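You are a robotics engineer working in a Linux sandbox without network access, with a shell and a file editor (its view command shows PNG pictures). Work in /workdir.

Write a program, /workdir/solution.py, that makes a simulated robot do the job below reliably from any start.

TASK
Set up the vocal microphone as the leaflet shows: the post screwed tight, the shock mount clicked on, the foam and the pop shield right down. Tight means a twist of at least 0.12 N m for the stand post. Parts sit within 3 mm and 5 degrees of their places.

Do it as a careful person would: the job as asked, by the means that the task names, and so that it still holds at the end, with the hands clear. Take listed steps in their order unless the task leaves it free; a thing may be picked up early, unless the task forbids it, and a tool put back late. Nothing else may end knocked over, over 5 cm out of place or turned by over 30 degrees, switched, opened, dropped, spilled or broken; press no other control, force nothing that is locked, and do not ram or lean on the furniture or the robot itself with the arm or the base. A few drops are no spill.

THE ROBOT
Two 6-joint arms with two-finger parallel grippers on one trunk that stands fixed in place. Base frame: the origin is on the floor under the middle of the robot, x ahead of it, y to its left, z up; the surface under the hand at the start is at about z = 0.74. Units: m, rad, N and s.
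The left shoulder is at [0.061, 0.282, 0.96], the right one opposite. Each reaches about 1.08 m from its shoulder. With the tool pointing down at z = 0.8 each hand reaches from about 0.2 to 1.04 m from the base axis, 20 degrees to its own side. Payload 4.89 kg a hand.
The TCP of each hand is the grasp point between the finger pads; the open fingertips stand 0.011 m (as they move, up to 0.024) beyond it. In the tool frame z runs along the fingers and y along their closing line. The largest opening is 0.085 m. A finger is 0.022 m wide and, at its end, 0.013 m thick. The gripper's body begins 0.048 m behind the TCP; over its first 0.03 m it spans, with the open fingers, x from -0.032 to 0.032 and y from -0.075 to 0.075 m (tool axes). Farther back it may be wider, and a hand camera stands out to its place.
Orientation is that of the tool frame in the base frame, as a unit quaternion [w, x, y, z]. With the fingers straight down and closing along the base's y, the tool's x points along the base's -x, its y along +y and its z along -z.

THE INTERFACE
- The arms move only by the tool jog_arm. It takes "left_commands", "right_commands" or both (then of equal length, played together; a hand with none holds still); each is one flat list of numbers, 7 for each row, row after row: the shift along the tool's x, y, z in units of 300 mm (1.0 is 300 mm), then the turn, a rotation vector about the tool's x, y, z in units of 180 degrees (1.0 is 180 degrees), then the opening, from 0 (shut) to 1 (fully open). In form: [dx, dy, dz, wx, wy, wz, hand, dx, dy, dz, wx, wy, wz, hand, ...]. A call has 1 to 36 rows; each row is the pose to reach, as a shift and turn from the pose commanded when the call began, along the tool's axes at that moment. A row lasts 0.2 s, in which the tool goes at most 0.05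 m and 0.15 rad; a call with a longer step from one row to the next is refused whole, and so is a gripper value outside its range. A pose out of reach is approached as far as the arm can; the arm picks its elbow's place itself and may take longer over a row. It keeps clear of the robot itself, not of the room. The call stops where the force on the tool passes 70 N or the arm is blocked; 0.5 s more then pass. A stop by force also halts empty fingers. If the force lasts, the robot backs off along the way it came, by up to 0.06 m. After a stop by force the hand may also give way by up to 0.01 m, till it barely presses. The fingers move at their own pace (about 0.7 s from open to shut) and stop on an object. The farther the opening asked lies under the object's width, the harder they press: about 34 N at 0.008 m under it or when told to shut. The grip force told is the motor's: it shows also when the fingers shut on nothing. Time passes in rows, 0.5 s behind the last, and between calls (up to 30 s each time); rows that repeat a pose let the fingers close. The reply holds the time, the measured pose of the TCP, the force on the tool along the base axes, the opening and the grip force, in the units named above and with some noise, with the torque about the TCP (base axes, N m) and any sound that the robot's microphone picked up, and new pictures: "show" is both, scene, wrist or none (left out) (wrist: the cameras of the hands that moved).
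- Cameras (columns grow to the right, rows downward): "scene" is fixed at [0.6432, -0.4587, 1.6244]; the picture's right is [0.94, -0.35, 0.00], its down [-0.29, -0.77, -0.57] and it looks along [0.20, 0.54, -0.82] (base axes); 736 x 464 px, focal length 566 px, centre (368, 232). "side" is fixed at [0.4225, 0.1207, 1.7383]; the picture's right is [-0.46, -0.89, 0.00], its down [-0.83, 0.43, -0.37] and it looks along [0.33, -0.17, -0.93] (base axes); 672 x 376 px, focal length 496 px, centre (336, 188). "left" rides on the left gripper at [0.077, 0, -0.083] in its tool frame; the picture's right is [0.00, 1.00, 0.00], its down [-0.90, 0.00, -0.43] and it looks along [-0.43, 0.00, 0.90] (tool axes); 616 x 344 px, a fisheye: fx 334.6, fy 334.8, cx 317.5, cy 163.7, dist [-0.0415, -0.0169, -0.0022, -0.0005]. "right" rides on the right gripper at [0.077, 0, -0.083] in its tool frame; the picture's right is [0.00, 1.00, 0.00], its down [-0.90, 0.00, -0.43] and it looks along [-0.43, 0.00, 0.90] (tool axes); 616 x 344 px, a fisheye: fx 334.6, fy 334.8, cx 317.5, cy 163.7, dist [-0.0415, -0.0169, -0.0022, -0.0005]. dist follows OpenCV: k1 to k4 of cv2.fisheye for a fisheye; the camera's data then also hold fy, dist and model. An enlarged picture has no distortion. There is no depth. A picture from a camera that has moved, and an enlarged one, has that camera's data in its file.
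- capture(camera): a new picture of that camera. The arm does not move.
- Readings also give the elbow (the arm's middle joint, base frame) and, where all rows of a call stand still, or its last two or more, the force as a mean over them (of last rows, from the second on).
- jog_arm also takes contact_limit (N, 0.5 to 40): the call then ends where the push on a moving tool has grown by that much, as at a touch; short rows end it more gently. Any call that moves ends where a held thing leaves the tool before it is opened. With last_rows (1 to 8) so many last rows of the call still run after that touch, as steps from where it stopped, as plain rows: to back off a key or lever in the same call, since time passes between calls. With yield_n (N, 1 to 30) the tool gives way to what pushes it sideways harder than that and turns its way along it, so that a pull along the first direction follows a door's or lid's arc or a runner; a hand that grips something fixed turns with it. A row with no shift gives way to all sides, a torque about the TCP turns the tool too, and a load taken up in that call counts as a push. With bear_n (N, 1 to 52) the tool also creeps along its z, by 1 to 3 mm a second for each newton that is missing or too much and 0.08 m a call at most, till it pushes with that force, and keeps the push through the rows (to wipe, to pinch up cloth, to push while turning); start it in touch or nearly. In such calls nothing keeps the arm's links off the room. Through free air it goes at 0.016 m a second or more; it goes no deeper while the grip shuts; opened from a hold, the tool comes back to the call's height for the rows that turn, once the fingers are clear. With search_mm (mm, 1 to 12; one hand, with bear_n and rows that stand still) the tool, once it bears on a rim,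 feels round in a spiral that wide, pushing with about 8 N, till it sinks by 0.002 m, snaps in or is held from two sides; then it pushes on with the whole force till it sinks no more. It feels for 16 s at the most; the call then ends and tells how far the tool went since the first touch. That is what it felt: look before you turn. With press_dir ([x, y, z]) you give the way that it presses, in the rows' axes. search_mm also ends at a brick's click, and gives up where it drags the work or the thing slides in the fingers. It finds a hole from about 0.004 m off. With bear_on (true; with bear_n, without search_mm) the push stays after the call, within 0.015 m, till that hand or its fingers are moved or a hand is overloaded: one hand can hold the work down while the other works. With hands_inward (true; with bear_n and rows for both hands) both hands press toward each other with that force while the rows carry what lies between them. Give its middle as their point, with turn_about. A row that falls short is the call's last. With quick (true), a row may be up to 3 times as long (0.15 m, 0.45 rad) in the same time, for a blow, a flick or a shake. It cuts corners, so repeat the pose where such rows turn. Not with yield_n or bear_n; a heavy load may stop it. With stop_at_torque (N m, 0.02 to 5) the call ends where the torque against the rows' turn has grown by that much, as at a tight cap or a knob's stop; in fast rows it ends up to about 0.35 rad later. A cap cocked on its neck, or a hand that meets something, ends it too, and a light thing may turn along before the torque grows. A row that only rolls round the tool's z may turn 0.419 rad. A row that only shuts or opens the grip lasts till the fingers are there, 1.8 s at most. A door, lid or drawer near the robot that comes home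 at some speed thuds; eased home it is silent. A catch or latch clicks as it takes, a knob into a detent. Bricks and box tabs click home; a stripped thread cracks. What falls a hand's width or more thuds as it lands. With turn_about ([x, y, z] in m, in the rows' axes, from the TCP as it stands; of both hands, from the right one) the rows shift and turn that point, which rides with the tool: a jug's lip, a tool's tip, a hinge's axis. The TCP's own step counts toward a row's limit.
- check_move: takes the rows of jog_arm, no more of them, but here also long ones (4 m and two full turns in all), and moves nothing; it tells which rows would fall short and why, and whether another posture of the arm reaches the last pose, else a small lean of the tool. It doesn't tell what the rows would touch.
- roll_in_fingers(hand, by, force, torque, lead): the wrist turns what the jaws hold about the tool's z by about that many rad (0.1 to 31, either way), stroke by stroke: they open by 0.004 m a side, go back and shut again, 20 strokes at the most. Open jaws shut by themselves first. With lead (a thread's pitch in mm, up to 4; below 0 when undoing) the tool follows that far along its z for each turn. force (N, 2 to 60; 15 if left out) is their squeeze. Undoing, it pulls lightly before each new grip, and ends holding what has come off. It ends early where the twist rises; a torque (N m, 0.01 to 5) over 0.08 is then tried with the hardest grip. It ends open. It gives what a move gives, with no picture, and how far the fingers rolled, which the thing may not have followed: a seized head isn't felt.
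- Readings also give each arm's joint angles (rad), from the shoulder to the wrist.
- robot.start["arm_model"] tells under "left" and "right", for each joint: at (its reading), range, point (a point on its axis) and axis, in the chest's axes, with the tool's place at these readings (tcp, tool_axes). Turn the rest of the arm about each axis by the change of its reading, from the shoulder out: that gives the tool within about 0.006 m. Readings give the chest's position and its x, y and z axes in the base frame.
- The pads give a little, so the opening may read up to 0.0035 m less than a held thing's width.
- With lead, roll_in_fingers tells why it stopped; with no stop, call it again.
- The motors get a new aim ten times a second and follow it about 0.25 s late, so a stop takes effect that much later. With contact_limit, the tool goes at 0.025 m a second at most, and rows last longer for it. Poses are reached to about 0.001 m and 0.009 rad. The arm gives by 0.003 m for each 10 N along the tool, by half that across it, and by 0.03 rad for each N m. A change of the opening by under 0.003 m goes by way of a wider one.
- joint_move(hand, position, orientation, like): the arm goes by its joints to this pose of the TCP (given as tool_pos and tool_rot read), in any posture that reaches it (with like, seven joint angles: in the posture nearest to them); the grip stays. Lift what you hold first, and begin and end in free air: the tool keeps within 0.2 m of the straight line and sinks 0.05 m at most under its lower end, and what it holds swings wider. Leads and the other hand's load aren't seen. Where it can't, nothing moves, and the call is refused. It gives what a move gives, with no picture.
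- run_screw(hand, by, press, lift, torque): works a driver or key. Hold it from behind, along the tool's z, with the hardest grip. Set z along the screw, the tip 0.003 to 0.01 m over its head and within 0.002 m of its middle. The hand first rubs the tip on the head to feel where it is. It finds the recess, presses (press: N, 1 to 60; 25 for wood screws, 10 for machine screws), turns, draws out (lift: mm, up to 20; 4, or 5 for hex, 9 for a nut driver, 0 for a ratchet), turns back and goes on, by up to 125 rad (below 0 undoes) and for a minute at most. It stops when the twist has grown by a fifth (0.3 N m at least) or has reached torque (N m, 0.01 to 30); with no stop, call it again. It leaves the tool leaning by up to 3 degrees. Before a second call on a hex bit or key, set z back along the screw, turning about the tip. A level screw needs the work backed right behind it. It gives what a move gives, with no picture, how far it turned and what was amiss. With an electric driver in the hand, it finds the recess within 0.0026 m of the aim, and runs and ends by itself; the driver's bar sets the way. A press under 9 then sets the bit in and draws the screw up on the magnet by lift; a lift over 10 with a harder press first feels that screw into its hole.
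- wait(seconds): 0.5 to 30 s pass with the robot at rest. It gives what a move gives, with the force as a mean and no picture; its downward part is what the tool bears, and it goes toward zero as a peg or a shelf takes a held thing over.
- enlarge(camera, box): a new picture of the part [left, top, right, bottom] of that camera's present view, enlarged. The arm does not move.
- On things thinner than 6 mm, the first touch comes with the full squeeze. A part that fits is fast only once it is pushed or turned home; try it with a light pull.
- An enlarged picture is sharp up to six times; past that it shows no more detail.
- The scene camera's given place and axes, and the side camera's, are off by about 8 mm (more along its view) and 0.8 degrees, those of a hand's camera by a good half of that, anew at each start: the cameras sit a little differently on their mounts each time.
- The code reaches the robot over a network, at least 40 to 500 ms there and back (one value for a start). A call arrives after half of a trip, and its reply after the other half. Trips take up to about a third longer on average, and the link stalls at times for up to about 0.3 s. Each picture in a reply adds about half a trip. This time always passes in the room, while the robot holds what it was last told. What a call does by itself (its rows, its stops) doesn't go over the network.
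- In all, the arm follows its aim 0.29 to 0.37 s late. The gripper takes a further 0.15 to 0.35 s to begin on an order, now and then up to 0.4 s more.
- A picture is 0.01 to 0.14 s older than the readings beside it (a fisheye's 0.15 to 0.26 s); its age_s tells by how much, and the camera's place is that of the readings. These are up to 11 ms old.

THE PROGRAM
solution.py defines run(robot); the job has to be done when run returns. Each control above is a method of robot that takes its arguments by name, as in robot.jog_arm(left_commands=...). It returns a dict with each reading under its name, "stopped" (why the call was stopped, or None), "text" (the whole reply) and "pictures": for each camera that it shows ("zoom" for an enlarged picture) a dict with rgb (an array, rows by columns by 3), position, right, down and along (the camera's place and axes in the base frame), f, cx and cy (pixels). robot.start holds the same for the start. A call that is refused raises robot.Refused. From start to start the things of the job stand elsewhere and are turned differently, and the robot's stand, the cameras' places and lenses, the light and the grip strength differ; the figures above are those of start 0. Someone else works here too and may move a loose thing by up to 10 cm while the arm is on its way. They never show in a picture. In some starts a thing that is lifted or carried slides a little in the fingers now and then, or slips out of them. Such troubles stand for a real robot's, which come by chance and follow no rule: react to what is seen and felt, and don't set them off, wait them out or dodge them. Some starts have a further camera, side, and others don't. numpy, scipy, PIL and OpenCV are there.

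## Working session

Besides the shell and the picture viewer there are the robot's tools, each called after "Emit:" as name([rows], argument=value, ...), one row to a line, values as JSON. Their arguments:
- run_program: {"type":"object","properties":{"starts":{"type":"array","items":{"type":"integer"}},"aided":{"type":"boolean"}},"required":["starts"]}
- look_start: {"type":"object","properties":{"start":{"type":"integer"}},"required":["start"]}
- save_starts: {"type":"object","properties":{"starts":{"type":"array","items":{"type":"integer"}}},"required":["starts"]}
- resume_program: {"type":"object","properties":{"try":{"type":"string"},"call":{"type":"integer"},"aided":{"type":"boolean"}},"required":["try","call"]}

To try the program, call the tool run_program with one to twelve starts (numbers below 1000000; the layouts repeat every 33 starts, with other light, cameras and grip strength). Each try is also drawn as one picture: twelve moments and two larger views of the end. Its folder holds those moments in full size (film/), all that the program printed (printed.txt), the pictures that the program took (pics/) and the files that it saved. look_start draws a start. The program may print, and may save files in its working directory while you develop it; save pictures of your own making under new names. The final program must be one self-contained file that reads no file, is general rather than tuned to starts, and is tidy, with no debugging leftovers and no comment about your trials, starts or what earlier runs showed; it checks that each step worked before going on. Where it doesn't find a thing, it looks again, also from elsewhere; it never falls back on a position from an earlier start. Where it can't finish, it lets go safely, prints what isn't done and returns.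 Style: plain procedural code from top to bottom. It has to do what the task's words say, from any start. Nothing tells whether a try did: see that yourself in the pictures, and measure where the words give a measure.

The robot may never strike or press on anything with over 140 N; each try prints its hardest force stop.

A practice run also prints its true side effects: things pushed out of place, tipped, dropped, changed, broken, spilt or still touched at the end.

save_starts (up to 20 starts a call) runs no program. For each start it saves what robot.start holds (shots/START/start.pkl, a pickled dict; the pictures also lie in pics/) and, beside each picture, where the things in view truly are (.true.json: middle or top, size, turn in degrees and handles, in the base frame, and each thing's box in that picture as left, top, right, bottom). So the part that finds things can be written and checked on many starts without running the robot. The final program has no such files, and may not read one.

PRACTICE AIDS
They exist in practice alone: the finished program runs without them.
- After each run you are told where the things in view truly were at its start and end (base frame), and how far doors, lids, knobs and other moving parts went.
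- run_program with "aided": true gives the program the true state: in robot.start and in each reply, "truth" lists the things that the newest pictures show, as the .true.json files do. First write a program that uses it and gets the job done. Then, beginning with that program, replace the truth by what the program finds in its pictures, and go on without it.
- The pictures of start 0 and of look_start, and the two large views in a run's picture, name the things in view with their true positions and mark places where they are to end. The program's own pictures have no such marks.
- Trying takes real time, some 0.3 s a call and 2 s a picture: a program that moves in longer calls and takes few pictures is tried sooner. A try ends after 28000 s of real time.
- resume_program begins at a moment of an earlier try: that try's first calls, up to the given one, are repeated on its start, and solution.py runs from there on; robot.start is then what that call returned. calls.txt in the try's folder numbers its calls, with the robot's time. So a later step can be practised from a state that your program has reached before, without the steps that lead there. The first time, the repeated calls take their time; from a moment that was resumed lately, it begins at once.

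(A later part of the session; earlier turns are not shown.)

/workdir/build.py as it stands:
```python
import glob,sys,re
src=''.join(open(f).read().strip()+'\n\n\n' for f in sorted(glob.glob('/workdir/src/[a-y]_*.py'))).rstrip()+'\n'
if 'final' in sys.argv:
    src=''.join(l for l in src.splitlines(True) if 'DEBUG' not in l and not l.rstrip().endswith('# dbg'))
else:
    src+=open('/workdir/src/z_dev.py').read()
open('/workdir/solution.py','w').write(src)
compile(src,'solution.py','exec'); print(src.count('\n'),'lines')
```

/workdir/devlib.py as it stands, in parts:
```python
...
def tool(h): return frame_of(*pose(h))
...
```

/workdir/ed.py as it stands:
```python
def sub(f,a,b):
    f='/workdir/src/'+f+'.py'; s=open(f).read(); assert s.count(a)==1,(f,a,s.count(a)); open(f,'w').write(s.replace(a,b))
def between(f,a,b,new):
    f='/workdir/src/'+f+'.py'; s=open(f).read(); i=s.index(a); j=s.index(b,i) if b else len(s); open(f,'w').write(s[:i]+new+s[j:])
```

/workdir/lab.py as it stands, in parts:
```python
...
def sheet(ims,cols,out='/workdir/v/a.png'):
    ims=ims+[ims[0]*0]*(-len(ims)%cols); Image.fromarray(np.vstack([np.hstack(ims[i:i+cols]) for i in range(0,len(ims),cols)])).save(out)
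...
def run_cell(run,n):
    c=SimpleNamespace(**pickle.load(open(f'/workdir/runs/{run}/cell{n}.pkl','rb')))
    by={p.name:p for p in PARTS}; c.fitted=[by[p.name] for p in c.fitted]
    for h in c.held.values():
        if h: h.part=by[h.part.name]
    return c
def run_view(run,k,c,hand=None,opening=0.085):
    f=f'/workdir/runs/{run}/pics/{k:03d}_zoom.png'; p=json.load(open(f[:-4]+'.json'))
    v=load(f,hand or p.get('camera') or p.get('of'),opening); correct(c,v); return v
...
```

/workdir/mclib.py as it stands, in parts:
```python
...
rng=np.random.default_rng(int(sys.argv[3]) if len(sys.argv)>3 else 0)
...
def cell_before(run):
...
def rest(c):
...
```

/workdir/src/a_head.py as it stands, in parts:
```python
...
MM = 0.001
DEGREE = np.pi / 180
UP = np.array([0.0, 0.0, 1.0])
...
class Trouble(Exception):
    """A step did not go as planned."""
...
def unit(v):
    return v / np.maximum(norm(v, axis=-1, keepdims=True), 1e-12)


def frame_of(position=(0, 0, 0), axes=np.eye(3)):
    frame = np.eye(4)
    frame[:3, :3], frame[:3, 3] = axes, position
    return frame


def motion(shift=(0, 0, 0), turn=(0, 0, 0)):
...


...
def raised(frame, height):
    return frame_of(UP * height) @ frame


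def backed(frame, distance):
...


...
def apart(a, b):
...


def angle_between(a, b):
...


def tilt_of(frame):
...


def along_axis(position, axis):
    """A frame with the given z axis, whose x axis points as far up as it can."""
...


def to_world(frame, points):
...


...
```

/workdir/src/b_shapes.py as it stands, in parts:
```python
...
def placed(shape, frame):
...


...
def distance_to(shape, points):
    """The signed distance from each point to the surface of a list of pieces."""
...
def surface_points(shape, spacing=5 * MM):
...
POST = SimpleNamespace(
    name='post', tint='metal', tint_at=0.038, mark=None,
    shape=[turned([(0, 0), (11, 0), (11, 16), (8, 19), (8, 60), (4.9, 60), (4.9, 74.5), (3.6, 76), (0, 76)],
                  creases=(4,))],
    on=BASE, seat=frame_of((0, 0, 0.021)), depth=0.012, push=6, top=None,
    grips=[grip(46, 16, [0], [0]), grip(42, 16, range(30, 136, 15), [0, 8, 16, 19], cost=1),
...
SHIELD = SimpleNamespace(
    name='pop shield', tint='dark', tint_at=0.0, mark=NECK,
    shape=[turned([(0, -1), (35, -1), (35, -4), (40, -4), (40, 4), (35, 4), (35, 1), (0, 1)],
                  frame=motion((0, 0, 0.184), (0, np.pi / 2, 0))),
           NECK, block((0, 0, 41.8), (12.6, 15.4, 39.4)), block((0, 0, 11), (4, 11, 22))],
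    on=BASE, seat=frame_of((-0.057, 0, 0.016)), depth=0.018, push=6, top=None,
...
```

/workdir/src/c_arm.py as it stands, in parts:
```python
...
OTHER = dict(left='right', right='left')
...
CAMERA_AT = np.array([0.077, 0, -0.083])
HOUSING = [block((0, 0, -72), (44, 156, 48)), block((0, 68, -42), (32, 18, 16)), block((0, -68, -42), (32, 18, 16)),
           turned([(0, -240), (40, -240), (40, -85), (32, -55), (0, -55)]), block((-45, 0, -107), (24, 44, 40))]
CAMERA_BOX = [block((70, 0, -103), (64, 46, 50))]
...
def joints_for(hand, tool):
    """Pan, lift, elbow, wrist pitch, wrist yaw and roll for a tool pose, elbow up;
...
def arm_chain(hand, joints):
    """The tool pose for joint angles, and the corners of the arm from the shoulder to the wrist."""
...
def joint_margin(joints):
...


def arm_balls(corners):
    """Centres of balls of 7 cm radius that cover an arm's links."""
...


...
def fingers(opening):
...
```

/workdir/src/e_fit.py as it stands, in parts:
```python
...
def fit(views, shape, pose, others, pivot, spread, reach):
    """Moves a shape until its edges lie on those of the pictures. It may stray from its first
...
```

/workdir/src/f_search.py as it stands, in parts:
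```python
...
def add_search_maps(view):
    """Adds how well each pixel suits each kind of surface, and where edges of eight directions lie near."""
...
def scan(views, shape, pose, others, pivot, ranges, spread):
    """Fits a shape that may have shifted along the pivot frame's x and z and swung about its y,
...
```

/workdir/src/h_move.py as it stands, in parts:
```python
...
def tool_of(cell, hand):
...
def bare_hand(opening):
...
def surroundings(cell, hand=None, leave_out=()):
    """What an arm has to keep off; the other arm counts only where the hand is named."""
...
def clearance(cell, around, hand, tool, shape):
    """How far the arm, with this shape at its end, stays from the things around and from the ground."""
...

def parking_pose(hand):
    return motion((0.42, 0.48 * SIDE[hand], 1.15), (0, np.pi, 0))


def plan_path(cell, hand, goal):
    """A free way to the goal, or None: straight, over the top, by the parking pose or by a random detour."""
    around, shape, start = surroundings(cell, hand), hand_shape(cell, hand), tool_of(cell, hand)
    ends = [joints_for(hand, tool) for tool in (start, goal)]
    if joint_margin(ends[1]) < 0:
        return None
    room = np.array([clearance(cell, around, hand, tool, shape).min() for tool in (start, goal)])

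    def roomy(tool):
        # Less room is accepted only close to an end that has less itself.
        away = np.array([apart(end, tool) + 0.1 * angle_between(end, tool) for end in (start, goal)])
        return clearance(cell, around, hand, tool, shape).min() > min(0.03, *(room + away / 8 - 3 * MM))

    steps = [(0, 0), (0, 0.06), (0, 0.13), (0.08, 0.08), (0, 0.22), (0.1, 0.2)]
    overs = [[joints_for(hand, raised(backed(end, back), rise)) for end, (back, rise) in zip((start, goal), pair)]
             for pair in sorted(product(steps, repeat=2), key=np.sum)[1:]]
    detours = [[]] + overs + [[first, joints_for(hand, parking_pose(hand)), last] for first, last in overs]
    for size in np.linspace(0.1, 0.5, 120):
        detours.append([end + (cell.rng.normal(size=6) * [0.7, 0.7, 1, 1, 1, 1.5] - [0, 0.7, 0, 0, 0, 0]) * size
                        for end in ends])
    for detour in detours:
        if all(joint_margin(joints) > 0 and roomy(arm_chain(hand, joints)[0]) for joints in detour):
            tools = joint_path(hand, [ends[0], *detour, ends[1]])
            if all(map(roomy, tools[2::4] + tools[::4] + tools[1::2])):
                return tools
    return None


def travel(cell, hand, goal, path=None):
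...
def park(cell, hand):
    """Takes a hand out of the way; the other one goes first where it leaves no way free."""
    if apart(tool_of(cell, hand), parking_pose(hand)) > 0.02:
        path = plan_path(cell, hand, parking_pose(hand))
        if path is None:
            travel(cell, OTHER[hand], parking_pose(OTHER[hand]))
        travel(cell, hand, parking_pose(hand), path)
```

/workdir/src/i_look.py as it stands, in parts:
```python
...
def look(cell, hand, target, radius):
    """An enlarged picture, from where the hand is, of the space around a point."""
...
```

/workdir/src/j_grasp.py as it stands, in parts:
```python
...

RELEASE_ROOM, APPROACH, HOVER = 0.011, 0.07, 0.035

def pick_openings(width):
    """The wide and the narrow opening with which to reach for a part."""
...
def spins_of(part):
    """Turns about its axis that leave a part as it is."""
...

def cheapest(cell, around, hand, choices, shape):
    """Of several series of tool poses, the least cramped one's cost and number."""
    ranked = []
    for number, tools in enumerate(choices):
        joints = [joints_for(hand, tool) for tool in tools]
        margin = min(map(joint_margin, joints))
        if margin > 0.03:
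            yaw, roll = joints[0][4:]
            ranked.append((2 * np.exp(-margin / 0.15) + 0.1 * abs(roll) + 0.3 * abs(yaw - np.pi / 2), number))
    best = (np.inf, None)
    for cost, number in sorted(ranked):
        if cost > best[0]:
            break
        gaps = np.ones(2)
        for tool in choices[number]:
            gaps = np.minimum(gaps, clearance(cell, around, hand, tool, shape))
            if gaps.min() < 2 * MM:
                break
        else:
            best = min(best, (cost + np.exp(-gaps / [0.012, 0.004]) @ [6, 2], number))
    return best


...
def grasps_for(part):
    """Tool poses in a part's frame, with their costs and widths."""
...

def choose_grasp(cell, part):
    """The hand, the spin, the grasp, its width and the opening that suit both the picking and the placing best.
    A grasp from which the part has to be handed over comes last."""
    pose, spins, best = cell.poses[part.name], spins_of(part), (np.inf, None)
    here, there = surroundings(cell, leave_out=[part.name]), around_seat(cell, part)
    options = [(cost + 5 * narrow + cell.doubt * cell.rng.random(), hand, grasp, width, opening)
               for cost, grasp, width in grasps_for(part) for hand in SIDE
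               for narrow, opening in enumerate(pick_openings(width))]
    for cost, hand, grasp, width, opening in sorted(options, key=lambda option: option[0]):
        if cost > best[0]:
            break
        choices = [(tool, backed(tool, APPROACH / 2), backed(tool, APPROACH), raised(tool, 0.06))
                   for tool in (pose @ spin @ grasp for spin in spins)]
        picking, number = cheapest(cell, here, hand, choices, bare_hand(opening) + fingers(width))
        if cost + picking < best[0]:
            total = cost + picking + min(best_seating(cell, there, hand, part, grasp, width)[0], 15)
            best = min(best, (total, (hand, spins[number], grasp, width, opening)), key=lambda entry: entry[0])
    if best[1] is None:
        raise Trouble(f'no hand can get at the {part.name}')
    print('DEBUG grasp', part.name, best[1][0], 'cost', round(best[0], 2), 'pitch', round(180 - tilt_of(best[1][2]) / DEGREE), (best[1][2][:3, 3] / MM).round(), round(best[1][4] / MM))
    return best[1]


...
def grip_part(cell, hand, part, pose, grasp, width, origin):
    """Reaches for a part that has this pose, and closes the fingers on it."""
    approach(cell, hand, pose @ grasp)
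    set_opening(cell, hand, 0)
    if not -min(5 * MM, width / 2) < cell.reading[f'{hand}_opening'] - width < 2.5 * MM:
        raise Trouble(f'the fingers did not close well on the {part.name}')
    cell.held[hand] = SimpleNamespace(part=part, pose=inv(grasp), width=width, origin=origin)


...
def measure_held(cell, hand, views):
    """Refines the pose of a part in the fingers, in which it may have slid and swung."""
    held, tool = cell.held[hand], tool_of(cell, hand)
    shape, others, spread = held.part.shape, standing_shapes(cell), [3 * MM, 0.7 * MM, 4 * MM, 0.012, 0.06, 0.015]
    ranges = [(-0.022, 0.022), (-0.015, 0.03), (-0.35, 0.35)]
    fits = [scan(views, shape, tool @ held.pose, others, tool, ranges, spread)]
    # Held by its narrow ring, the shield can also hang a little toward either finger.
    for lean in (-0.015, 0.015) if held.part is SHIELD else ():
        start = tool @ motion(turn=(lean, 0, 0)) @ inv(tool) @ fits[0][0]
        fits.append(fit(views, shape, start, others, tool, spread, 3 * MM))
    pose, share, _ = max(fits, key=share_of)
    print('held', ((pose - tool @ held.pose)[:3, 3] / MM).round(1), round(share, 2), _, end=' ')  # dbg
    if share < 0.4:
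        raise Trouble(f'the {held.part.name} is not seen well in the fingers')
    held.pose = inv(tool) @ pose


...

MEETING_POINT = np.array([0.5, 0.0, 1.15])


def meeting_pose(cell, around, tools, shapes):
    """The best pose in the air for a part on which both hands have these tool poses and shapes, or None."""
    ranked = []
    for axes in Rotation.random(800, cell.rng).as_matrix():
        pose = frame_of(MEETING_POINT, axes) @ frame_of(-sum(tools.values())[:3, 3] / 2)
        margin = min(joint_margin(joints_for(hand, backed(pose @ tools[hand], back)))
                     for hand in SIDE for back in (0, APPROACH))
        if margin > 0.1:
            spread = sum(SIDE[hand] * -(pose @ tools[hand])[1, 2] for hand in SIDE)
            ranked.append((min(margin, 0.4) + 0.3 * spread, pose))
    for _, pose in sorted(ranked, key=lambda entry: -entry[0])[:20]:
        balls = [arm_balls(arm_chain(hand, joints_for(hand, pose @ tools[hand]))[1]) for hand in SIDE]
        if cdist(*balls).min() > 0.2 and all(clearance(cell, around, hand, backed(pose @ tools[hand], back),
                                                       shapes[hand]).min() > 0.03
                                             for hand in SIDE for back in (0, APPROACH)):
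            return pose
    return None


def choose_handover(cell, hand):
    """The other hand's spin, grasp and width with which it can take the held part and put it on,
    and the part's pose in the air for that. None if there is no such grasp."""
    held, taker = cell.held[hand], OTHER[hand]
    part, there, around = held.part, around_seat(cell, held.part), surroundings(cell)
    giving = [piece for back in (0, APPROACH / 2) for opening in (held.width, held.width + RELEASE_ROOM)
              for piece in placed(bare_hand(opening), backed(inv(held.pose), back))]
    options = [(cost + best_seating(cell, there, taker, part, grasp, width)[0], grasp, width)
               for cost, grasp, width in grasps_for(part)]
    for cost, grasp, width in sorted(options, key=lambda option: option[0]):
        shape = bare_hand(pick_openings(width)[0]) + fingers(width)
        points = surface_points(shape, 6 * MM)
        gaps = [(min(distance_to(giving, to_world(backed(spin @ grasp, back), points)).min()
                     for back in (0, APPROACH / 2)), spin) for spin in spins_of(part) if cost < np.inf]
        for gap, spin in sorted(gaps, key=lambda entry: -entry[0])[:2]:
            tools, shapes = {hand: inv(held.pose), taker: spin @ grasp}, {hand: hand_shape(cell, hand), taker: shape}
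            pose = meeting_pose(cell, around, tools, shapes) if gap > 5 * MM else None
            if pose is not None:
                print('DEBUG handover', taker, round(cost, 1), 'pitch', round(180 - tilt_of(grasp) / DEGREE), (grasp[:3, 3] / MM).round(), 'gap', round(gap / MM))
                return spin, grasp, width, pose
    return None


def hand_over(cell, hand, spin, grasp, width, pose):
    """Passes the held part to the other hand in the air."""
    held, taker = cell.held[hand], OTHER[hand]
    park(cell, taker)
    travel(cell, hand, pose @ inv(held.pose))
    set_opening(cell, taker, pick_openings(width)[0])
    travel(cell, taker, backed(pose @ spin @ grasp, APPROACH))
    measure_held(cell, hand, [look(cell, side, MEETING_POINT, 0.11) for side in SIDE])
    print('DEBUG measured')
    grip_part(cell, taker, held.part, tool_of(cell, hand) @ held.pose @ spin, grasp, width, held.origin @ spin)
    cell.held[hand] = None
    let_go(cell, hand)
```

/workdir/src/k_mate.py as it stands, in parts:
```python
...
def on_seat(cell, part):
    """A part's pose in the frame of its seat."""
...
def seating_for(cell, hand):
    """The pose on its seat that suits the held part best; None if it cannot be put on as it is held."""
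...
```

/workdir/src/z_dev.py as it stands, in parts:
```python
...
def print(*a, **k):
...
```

View /workdir/v/a.png

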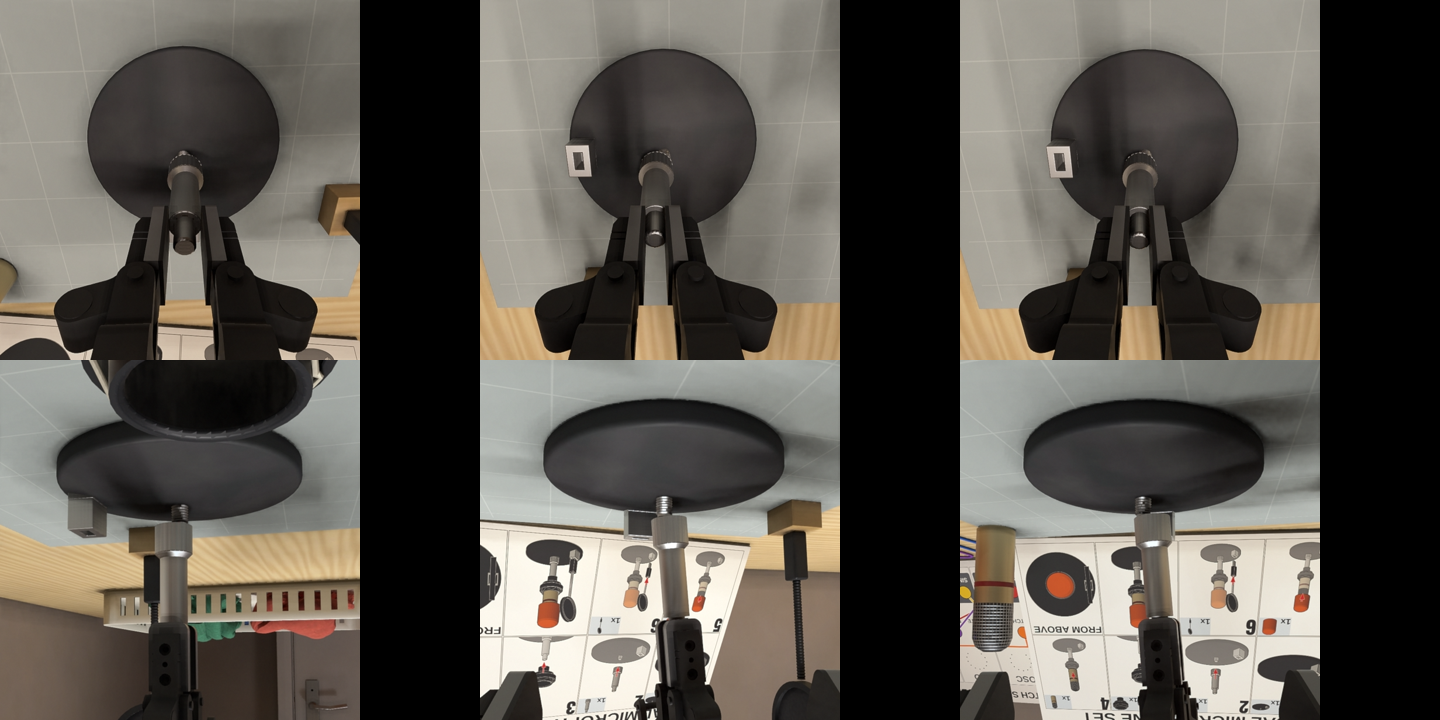

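```bash
cd /workdir && python - <<'EOF'
from ed import *
sub('j_grasp','0.011, 0.07, 0.035','0.011, 0.07, 0.045')
sub('j_grasp','SimpleNamespace(part=part, pose=inv(grasp), width=width, origin=origin)','SimpleNamespace(part=part, pose=inv(grasp), gripped=inv(grasp), width=width, origin=origin)')
between('j_grasp','    ranges = [(-0.022, 0.022), (-0.015, 0.03)','    pose, share, _ = max(fits, key=share_of)','''    down = unit(-tool[2, :3] * [1, 0, 1])
    starts = [held.pose] + [frame_of(down * sag) @ held.gripped for sag in (0.016, 0.034)]
    ranges = [(-0.018, 0.018), (-0.012, 0.012), (-0.35, 0.35)]
    fits = [max((scan(views, shape, tool @ start, others, tool, ranges, spread) for start in starts), key=share_of)]
    # Held by its narrow ring, the shield can also hang a little toward either finger.
    for lean in (-0.015, 0.015) if held.part is SHIELD else ():
        start = tool @ motion(turn=(lean, 0, 0)) @ inv(tool) @ fits[0][0]
        fits.append(fit(views, shape, start, others, tool, spread, 3 * MM))
''')
between('h_move','def parking_pose','def plan_path','''def parking_pose(cell, hand):
    """Off to the side; a hand that carries something stays over the table."""
    ahead = cell.board[0, 3] - 0.06 if cell.held[hand] else 0.42
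    return motion((ahead, 0.48 * SIDE[hand], 1.15), (0, np.pi, 0))


''')
between('h_move','    room = np.array([clearance','    steps = [','''    # A held part needs further room below, as it may slide down in the fingers.
    sags, wanted = ((0, 0.03), (0.03, 0.012)) if cell.held[hand] else ((0,), (0.03,))

    def gaps_at(tool):
        return (clearance(cell, around, hand, raised(tool, -sag), shape).min() for sag in sags)

    room = np.array([list(gaps_at(tool)) for tool in (start, goal)])

    def roomy(tool):
        # Less room is accepted only close to an end that has less itself.
        away = np.array([[apart(end, tool) + 0.1 * angle_between(end, tool)] for end in (start, goal)])
        least = np.minimum(wanted, (room + away / 8 - 3 * MM).min(0))
        return all(gap > limit for gap, limit in zip(gaps_at(tool), least))

''')
sub('h_move','''    detours = [[]] + overs + [[first, joints_for(hand, parking_pose(hand)), last] for first, last in overs]''','''    parked = joints_for(hand, parking_pose(cell, hand))
    detours = [[]] + overs + [[first, parked, last] for first, last in overs]''')
between('h_move','    if apart(tool_of(cell, hand), parking_pose(hand)) > 0.02:',None,'''    goal = parking_pose(cell, hand)
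    if apart(tool_of(cell, hand), goal) > 0.02:
        path = plan_path(cell, hand, goal)
        if path is None:
            travel(cell, OTHER[hand], parking_pose(cell, OTHER[hand]))
        travel(cell, hand, goal, path)
''')
sub('m_run','parking_pose(hand)','parking_pose(cell, hand)')
between('j_grasp','MEETING_POINT = ','def choose_handover','''def meeting_pose(cell, around, tools, shapes):
    """The best pose in the air, over the board if that can be, for a part on which both hands have these
    tool poses and shapes; None if there is none."""
    ranked, middle = [], frame_of(-sum(tools.values())[:3, 3] / 2)
    spots = cell.rng.uniform((0.5, -0.05, 0.95), (cell.board[0, 3], 0.1, 1.2), (3000, 3))
    for spot, axes in zip(spots, Rotation.random(len(spots), cell.rng).as_matrix()):
        pose = frame_of(spot, axes) @ middle
        margin = min(joint_margin(joints_for(hand, backed(pose @ tools[hand], back)))
                     for hand in SIDE for back in (0, APPROACH))
        if margin > 0.1:
            spread = sum(SIDE[hand] * -(pose @ tools[hand])[1, 2] for hand in SIDE)
            safety = 4 * min(spot[0] - cell.board[0, 3] + 0.08, 0) - spot[2]
            ranked.append((min(margin, 0.4) + 0.3 * spread + safety, pose))
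    for _, pose in sorted(ranked, key=lambda entry: -entry[0])[:80]:
        balls = [arm_balls(arm_chain(hand, joints_for(hand, pose @ tools[hand]))[1]) for hand in SIDE]
        if cdist(*balls).min() > 0.2 and all(clearance(cell, around, hand, backed(pose @ tools[hand], back),
                                                       shapes[hand]).min() > 0.045
                                             for hand in SIDE for back in (0, APPROACH)):
            return pose
    return None


''')
sub('j_grasp','''    measure_held(cell, hand, [look(cell, side, MEETING_POINT, 0.11) for side in SIDE])''','''    between = ((pose @ inv(held.pose) + pose @ spin @ grasp) / 2)[:3, 3]
    measure_held(cell, hand, [look(cell, side, between, 0.11) for side in SIDE])''')
EOF
python build.py; sed -n '/^def plan_path/,/^def travel/p' src/h_move.py; sed -n 1,60p mclib.py; cat mc.py
```

```text
1866 lines
def plan_path(cell, hand, goal):
    """A free way to the goal, or None: straight, over the top, by the parking pose or by a random detour."""
    around, shape, start = surroundings(cell, hand), hand_shape(cell, hand), tool_of(cell, hand)
    ends = [joints_for(hand, tool) for tool in (start, goal)]
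    if joint_margin(ends[1]) < 0:
        return None
    # A held part needs further room below, as it may slide down in the fingers.
    sags, wanted = ((0, 0.03), (0.03, 0.012)) if cell.held[hand] else ((0,), (0.03,))

    def gaps_at(tool):
        return (clearance(cell, around, hand, raised(tool, -sag), shape).min() for sag in sags)

    room = np.array([list(gaps_at(tool)) for tool in (start, goal)])

    def roomy(tool):
        # Less room is accepted only close to an end that has less itself.
        away = np.array([[apart(end, tool) + 0.1 * angle_between(end, tool)] for end in (start, goal)])
        least = np.minimum(wanted, (room + away / 8 - 3 * MM).min(0))
        return all(gap > limit for gap, limit in zip(gaps_at(tool), least))

    steps = [(0, 0), (0, 0.06), (0, 0.13), (0.08, 0.08), (0, 0.22), (0.1, 0.2)]
    overs = [[joints_for(hand, raised(backed(end, back), rise)) for end, (back, rise) in zip((start, goal), pair)]
             for pair in sorted(product(steps, repeat=2), key=np.sum)[1:]]
    parked = joints_for(hand, parking_pose(cell, hand))
    detours = [[]] + overs + [[first, parked, last] for first, last in overs]
    for size in np.linspace(0.1, 0.5, 120):
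        detours.append([end + (cell.rng.normal(size=6) * [0.7, 0.7, 1, 1, 1, 1.5] - [0, 0.7, 0, 0, 0, 0]) * size
                        for end in ends])
    for detour in detours:
        if all(joint_margin(joints) > 0 and roomy(arm_chain(hand, joints)[0]) for joints in detour):
            tools = joint_path(hand, [ends[0], *detour, ends[1]])
            if all(map(roomy, tools[2::4] + tools[::4] + tools[1::2])):
                return tools
    return None


def travel(cell, hand, goal, path=None):
from lab import *
import lab, collections
lab.print=lambda *a,**k:None
name,N=sys.argv[1],int(sys.argv[2]) if len(sys.argv)>2 else 0; part=PN[name]; step=STEPS.index(part)
rng=np.random.default_rng(int(sys.argv[3]) if len(sys.argv)>3 else 0)
runs=[f.split('/')[1] for f in sorted(glob.glob('runs/02[78]*/cell5.pkl')+glob.glob('runs/03[18]*/cell5.pkl'))]
def cell_before(run):
    for n in range(1,9):
        try: c=run_cell(run,n)
        except FileNotFoundError: return None
        if len(c.fitted)==max(step,1):
            if step==0:
                c.fitted=[]
                c.origin=c.poses['base'][:3,3]+[-0.03,-0.2,0]
            else: c.origin=c.poses[part.name][:3,3]
            del c.poses[part.name]
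            for h in SIDE:
                p=parking_pose(h); q=Rotation.from_matrix(p[:3,:3]).as_quat(); c.reading[f'{h}_tool_pos']=p[:3,3]; c.reading[f'{h}_tool_rot']=np.r_[q[3],q[:3]]; c.reading[f'{h}_opening']=0.085
            return c
REST=dict(post=[(93,1)],mount=[(0,.15),(180,.3),(90,.25),(62,.3)],mic=[(90,1)],foam=[(90,.8),(0,.1),(180,.1)],shield=[(91,1)])
def rest(c):
    tilts,ps=zip(*REST[name]); pts=surface_points(part.shape,3*MM)
    while True:
        t=rng.choice(tilts,p=ps); u=rng.uniform(0,0.8); xy=c.origin*(1-u)+u*c.poses['base'][:3,3]+rng.normal(size=3)*0.06
        R=spun(rng.uniform(0,7))@motion(turn=(0,t*DEGREE,0)); mid=to_world(R,pts).mean(0)
        P=frame_of(xy-mid)@R; w=corners_of(placed(part.shape,P)); g=ground_at(c,w)
        if np.ptp(g)>0 or not 0.56<xy[0]<1.0: continue
        P=raised(P,-(w[:,2]-g).min()); w=to_world(P,pts)
        if distance_to(standing_shapes(c),w).min()>0 and cKDTree(c.clutter).query(w)[0].min()>0.004: return P,t
from mclib import *
out=collections.Counter(); cases=[]; T=[]
for i in range(N):
    c=None
    while c is None: run=rng.choice(runs); c=cell_before(run)
    P,t=rest(c); c.poses[part.name]=P if part is SHIELD else along_axis(P[:3,3],P[:3,2]); c.doubt=0; t0=time.time(); res=''
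    try:
        hand,spin,grasp,width,opening=choose_grasp(c,part); del c.poses[part.name]
        c.held[hand]=SimpleNamespace(part=part,pose=inv(grasp),width=width); c.reading[f'{hand}_opening']=width
        res='ok' if seating_for(c,hand) is not None else 'pass-ok' if choose_handover(c,hand) is not None else 'nopass'
    except Trouble: res='nograsp'
    out[(int(t),res)]+=1; T.append(round(time.time()-t0))
    if not res.endswith('ok'): cases.append((run,P,res))
print(name,sorted(out.items()),T); pickle.dump(cases,open(f'mc_{name}.pkl','wb'))
```

```bash
cd /workdir && sed -i 's/p=parking_pose(h);/c.held[h]=None; p=parking_pose(c,h);/' mclib.py && cat > t9.py <<'EOF'
exec(open('lab.py').read())
run='062_start203756'
for n,ks in ((1,(55,56)),(2,(86,87)),(3,(112,113))):
    c=run_cell(run,n); h=c.held['left']
    a=np.radians(25.5)
    camf=frame_of(CAMERA_AT,np.array([[0,1,0],[-np.cos(a),0,-np.sin(a)],[-np.sin(a),0,np.cos(a)]]).T)
    V=[]; tools={}
    for k,hand in zip(ks,SIDE):
        v=run_view(run,k,c,hand,0.016 if hand=='left' else 0.085); V.append(v)
        T=v.told@inv(c.lens[hand].frame); q=Rotation.from_matrix(T[:3,:3]).as_quat()
        c.reading[f'{hand}_tool_pos']=T[:3,3]-0*c.offset[hand]; c.reading[f'{hand}_tool_rot']=np.r_[q[3],q[:3]]
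    for v,hand in zip(V,SIDE):
        v.blockers=sum([placed(fingers(c.reading[f'{s}_opening'])+HOUSING+CAMERA_BOX*(s!=hand),tool_of(c,s)) for s in SIDE],[]); add_search_maps(v)
    h.gripped=inv(motion(UP*0.046,(0,np.pi,0)))
    if n==1: h.pose=h.gripped
    t=time.time(); measure_held(c,'left',V); print(on_seat(c,POST)[:3,3]/MM, tilt_of(on_seat(c,POST))/DEGREE, round(time.time()-t,1))
EOF
python t9.py; cat > mc2.py <<'EOF'
from mclib import *
def put(c,h,p):
    q=Rotation.from_matrix(p[:3,:3]).as_quat(); c.reading[f'{h}_tool_pos']=p[:3,3]-c.offset[h]; c.reading[f'{h}_tool_rot']=np.r_[q[3],q[:3]]
for i in range(N):
    c=None
    while c is None: run=rng.choice(runs); c=cell_before(run)
    P,t=rest(c); c.poses[part.name]=P if part is SHIELD else along_axis(P[:3,3],P[:3,2]); c.doubt=0; t0=time.time(); res=''
    try:
        hand,spin,grasp,width,opening=choose_grasp(c,part); put(c,hand,raised(c.poses[part.name]@spin@grasp,0.06)); del c.poses[part.name]
        c.held[hand]=SimpleNamespace(part=part,pose=inv(grasp),width=width); c.reading[f'{hand}_opening']=width
        t0=time.time()
        res='park%d '%(plan_path(c,hand,parking_pose(c,hand)) is not None)
        place=seating_for(c,hand)
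        if place is None:
            ho=choose_handover(c,hand)
            if ho is None: res+='nopass'
            else:
                sp,g2,w2,pose=ho; tk=OTHER[hand]
                res+='pass %s '%((pose@inv(c.held[hand].pose))[:3,3]-[c.board[0,3],0,0]).round(2)
                res+='go%d '%(plan_path(c,hand,pose@grasp) is not None); put(c,hand,pose@grasp)
                c.reading[f'{tk}_opening']=pick_openings(w2)[0]
                res+='come%d '%(plan_path(c,tk,backed(pose@sp@g2,APPROACH)) is not None); put(c,tk,pose@sp@g2)
                c.held[hand]=None; c.held[tk]=SimpleNamespace(part=part,pose=inv(g2),width=w2); c.reading[f'{tk}_opening']=w2
                put(c,hand,backed(pose@grasp,APPROACH)); c.reading[f'{hand}_opening']=width+RELEASE_ROOM
                res+='leave%d '%(plan_path(c,hand,parking_pose(c,hand)) is not None); put(c,hand,parking_pose(c,hand))
                hand=tk; place=seating_for(c,hand)
        if place is not None:
            path=plan_path(c,hand,raised(place,part.depth+HOVER)@inv(c.held[hand].pose))
            res+='seat %s'%(path and (len(path),round(min(p[0,3] for p in path)-c.board[0,3],2)),)
    except Trouble: res='nograsp'
    print(name,int(t),res,round(time.time()-t0),'s',flush=True)
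EOF
(timeout 500 python mc2.py post 12 1 > /tmp/p.txt 2>&1 & (timeout 250 python mc2.py mic 8 2; timeout 250 python mc2.py mount 8 3) > /tmp/m.txt 2>&1; wait); cat /tmp/p.txt /tmp/m.txt
```

```text
held [  1.7   0.8 -34.5] 0.86 118 [-3.909 -0.895 12.194] 0.7051745123890891 1.7
held [ -0.7   5.2 -42.1] 0.9 110 [-5.066 -4.531 11.778] 4.543564795456907 1.5
held [ -1.   -3.1 -16.5] 0.83 100 [-3.404 -4.565 11.706] 4.287732405681712 1.3
post 93 park1 pass [-0.01  0.04  1.17] go1 come1 leave1 seat (17, np.float64(-0.03)) 57 s
post 93 park1 pass [-0.03 -0.01  0.95] go1 come1 leave1 seat (11, np.float64(-0.04)) 58 s
post 93 park1 pass [-0.03  0.08  0.94] go1 come1 leave1 seat (5, np.float64(-0.13)) 22 s
post 93 park1 pass [-0.01 -0.02  0.97] go1 come1 leave1 seat (19, np.float64(-0.03)) 56 s
post 93 nograsp 35 s
post 93 park1 seat (23, np.float64(-0.13)) 1 s
post 93 park1 seat (31, np.float64(-0.13)) 1 s
post 93 nograsp 23 s
post 93 nograsp 28 s
post 93 park1 seat (36, np.float64(-0.09)) 3 s
post 93 nograsp 25 s
mic 90 park1 seat (31, np.float64(-0.12)) 1 s
mic 90 park1 seat (20, np.float64(-0.1)) 1 s
mic 90 park1 seat (20, np.float64(-0.13)) 1 s
mic 90 park1 seat (31, np.float64(-0.13)) 1 s
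mic 90 park1 seat (28, np.float64(-0.03)) 1 s
mic 90 park1 seat (29, np.float64(-0.12)) 1 s
mic 90 park1 seat (30, np.float64(-0.13)) 1 s
mic 90 park1 seat (26, np.float64(-0.1)) 1 s
mount 180 park1 pass [-0.15 -0.03  1.16] go1 come1 leave1 seat (27, np.float64(-0.21)) 10 s
mount 62 park1 seat (18, np.float64(-0.11)) 1 s
mount 0 park1 seat (12, np.float64(-0.13)) 1 s
mount 62 park1 seat (12, np.float64(-0.11)) 1 s
mount 180 park1 pass [-0.2   0.1   1.12] go1 come1 leave1 seat (23, np.float64(-0.24)) 10 s
mount 90 park1 seat (21, np.float64(-0.15)) 1 s
mount 180 park1 pass [-0.17 -0.05  1.04] go1 come1 leave1 seat (21, np.float64(-0.16)) 10 s
mount 180 park1 pass [-0.17  0.03  1.09] go1 come1 leave1 seat (17, np.float64(-0.16)) 10 s
```

```bash
cd /workdir && cat > mc3.py <<'EOF'
from mclib import *
def job(seed):
    global rng
    import mclib
    mclib.rng=rng=np.random.default_rng(seed)
    c=None
    while c is None: run=rng.choice(runs); c=cell_before(run)
    P,t=rest(c); pose=c.poses[part.name]=P if part is SHIELD else along_axis(P[:3,3],P[:3,2])
    here=surroundings(c,leave_out=[part.name]); best=(-1,None); ok=False
    for cost,grasp,width in grasps_for(part):
        for spin in spins_of(part):
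            tool=pose@spin@grasp
            if tool[2,2]>-0.3: continue
            for hand in SIDE:
                if min(joint_margin(joints_for(hand,x)) for x in (tool,backed(tool,APPROACH),raised(tool,0.06)))<0.03: continue
                sh=bare_hand(pick_openings(width)[1])+fingers(width)
                g=clearance(c,here,hand,tool,sh)
                if g.min()>best[0]: best=(g.min(),g,tool,sh)
                break
        if best[0]>2*MM: return None
    if best[1] is None: return 'unreachable %s'%P[:3,3],None
    pcs=placed(best[3],best[2]); d=distance_to(pcs,here.tree.data); k=d.argmin()
    D=here.tree.data; near=D[norm(D[:,:2]-P[:2,3],axis=1)<0.16]
    im=np.full((300,300,3),255,np.uint8); o=to_world(P,UP*0.038)
    px=lambda p:(int(150-(p[1]-o[1])*1200),int(150-(p[0]-o[0])*1200))
    near=near[np.argsort(near[:,2])]; col=cv2.applyColorMap(np.uint8(np.clip((near[:,2]-0.74)/0.08,0,1)*255)[:,None],cv2.COLORMAP_TURBO)[:,0,::-1]
    for p,k2 in zip(near,col): cv2.circle(im,px(p),2,k2.tolist(),-1)
    for p in to_world(P,surface_points(part.shape,3*MM)): cv2.circle(im,px(p),1,(0,0,0),-1)
    cv2.putText(im,str(seed),(5,15),0,0.5,(0,0,0))
    return f'{seed} {run} at {P[:3,3]} gaps {best[1]/MM} nearest {D[k]} {"clutter" if k<len(c.clutter) else "part"} tilt {180-tilt_of(best[2])/DEGREE:.0f}',im
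from multiprocessing import Pool
with Pool(2) as Pl: R=[r for r in Pl.map(job,range(N),1) if r]
for r in R: print(r[0])
print(len(R),'of',N); sheet([r[1] for r in R if r[1] is not None],5)
EOF
time timeout 570 python mc3.py post 50
```

```text
9 028_start91 at [ 0.576 -0.193  0.752] gaps [-0.107  0.33 ] nearest [ 0.595 -0.176  0.752] clutter tilt 15
13 038_start227 at [ 0.652 -0.168  0.752] gaps [-2.38  -2.199] nearest [ 0.678 -0.109  0.783] part tilt 19
32 038_start227 at [ 0.652 -0.14   0.752] gaps [7.051 0.33 ] nearest [ 0.672 -0.101  0.783] part tilt 15
33 038_start227 at [ 0.643 -0.168  0.752] gaps [-2.023 -2.199] nearest [ 0.66  -0.195  0.806] clutter tilt 19
38 028_start106 at [0.582 0.106 0.764] gaps [2.077 1.908] nearest [0.629 0.139 0.806] part tilt 18
43 031_start215 at [ 0.817 -0.232  0.752] gaps [4.841 0.33 ] nearest [ 0.839 -0.207  0.748] clutter tilt 15
46 031_start215 at [ 0.738 -0.143  0.752] gaps [-0.519 -1.236] nearest [ 0.711 -0.169  0.773] part tilt 15
7 of 50
real	1m40.461s
user	3m1.987s
sys	0m11.505s
```

View /workdir/v/a.png

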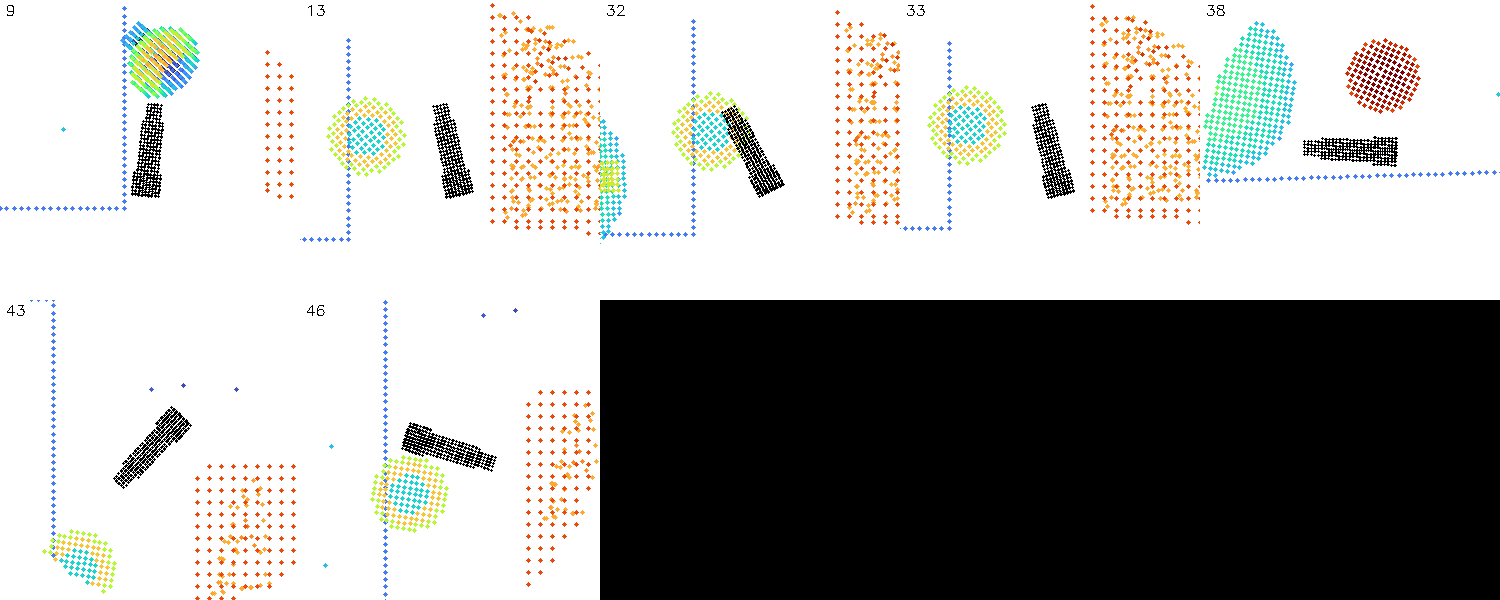

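```bash
cd /workdir && python - <<'EOF'
from ed import *
sub('j_grasp','def cheapest(cell, around, hand, choices, shape):','def cheapest(cell, around, hand, choices, shape, least_gap=LEAST_GAP):')
sub('j_grasp','if gaps.min() < 2 * MM:','if gaps.min() < least_gap:')
sub('j_grasp','RELEASE_ROOM, APPROACH, HOVER = 0.011, 0.07, 0.045','RELEASE_ROOM, APPROACH, HOVER, LEAST_GAP = 0.011, 0.07, 0.045, 2 * MM')
sub('j_grasp','def choose_grasp(cell, part):','def choose_grasp(cell, part, least_gap=LEAST_GAP):')
sub('j_grasp','A grasp from which the part has to be handed over comes last."""','A grasp from which the part has to be handed over comes late, one that may graze a neighbour last."""')
sub('j_grasp','choices, bare_hand(opening) + fingers(width))','choices, bare_hand(opening) + fingers(width), least_gap)')
sub('j_grasp','''    if best[1] is None:
        raise Trouble(f'no hand can get at''','''    if best[1] is None and least_gap > 0:
        return choose_grasp(cell, part, -2.5 * MM)
    if best[1] is None:
        raise Trouble(f'no hand can get at''')
EOF
python build.py
```

```text
1868 lines
```

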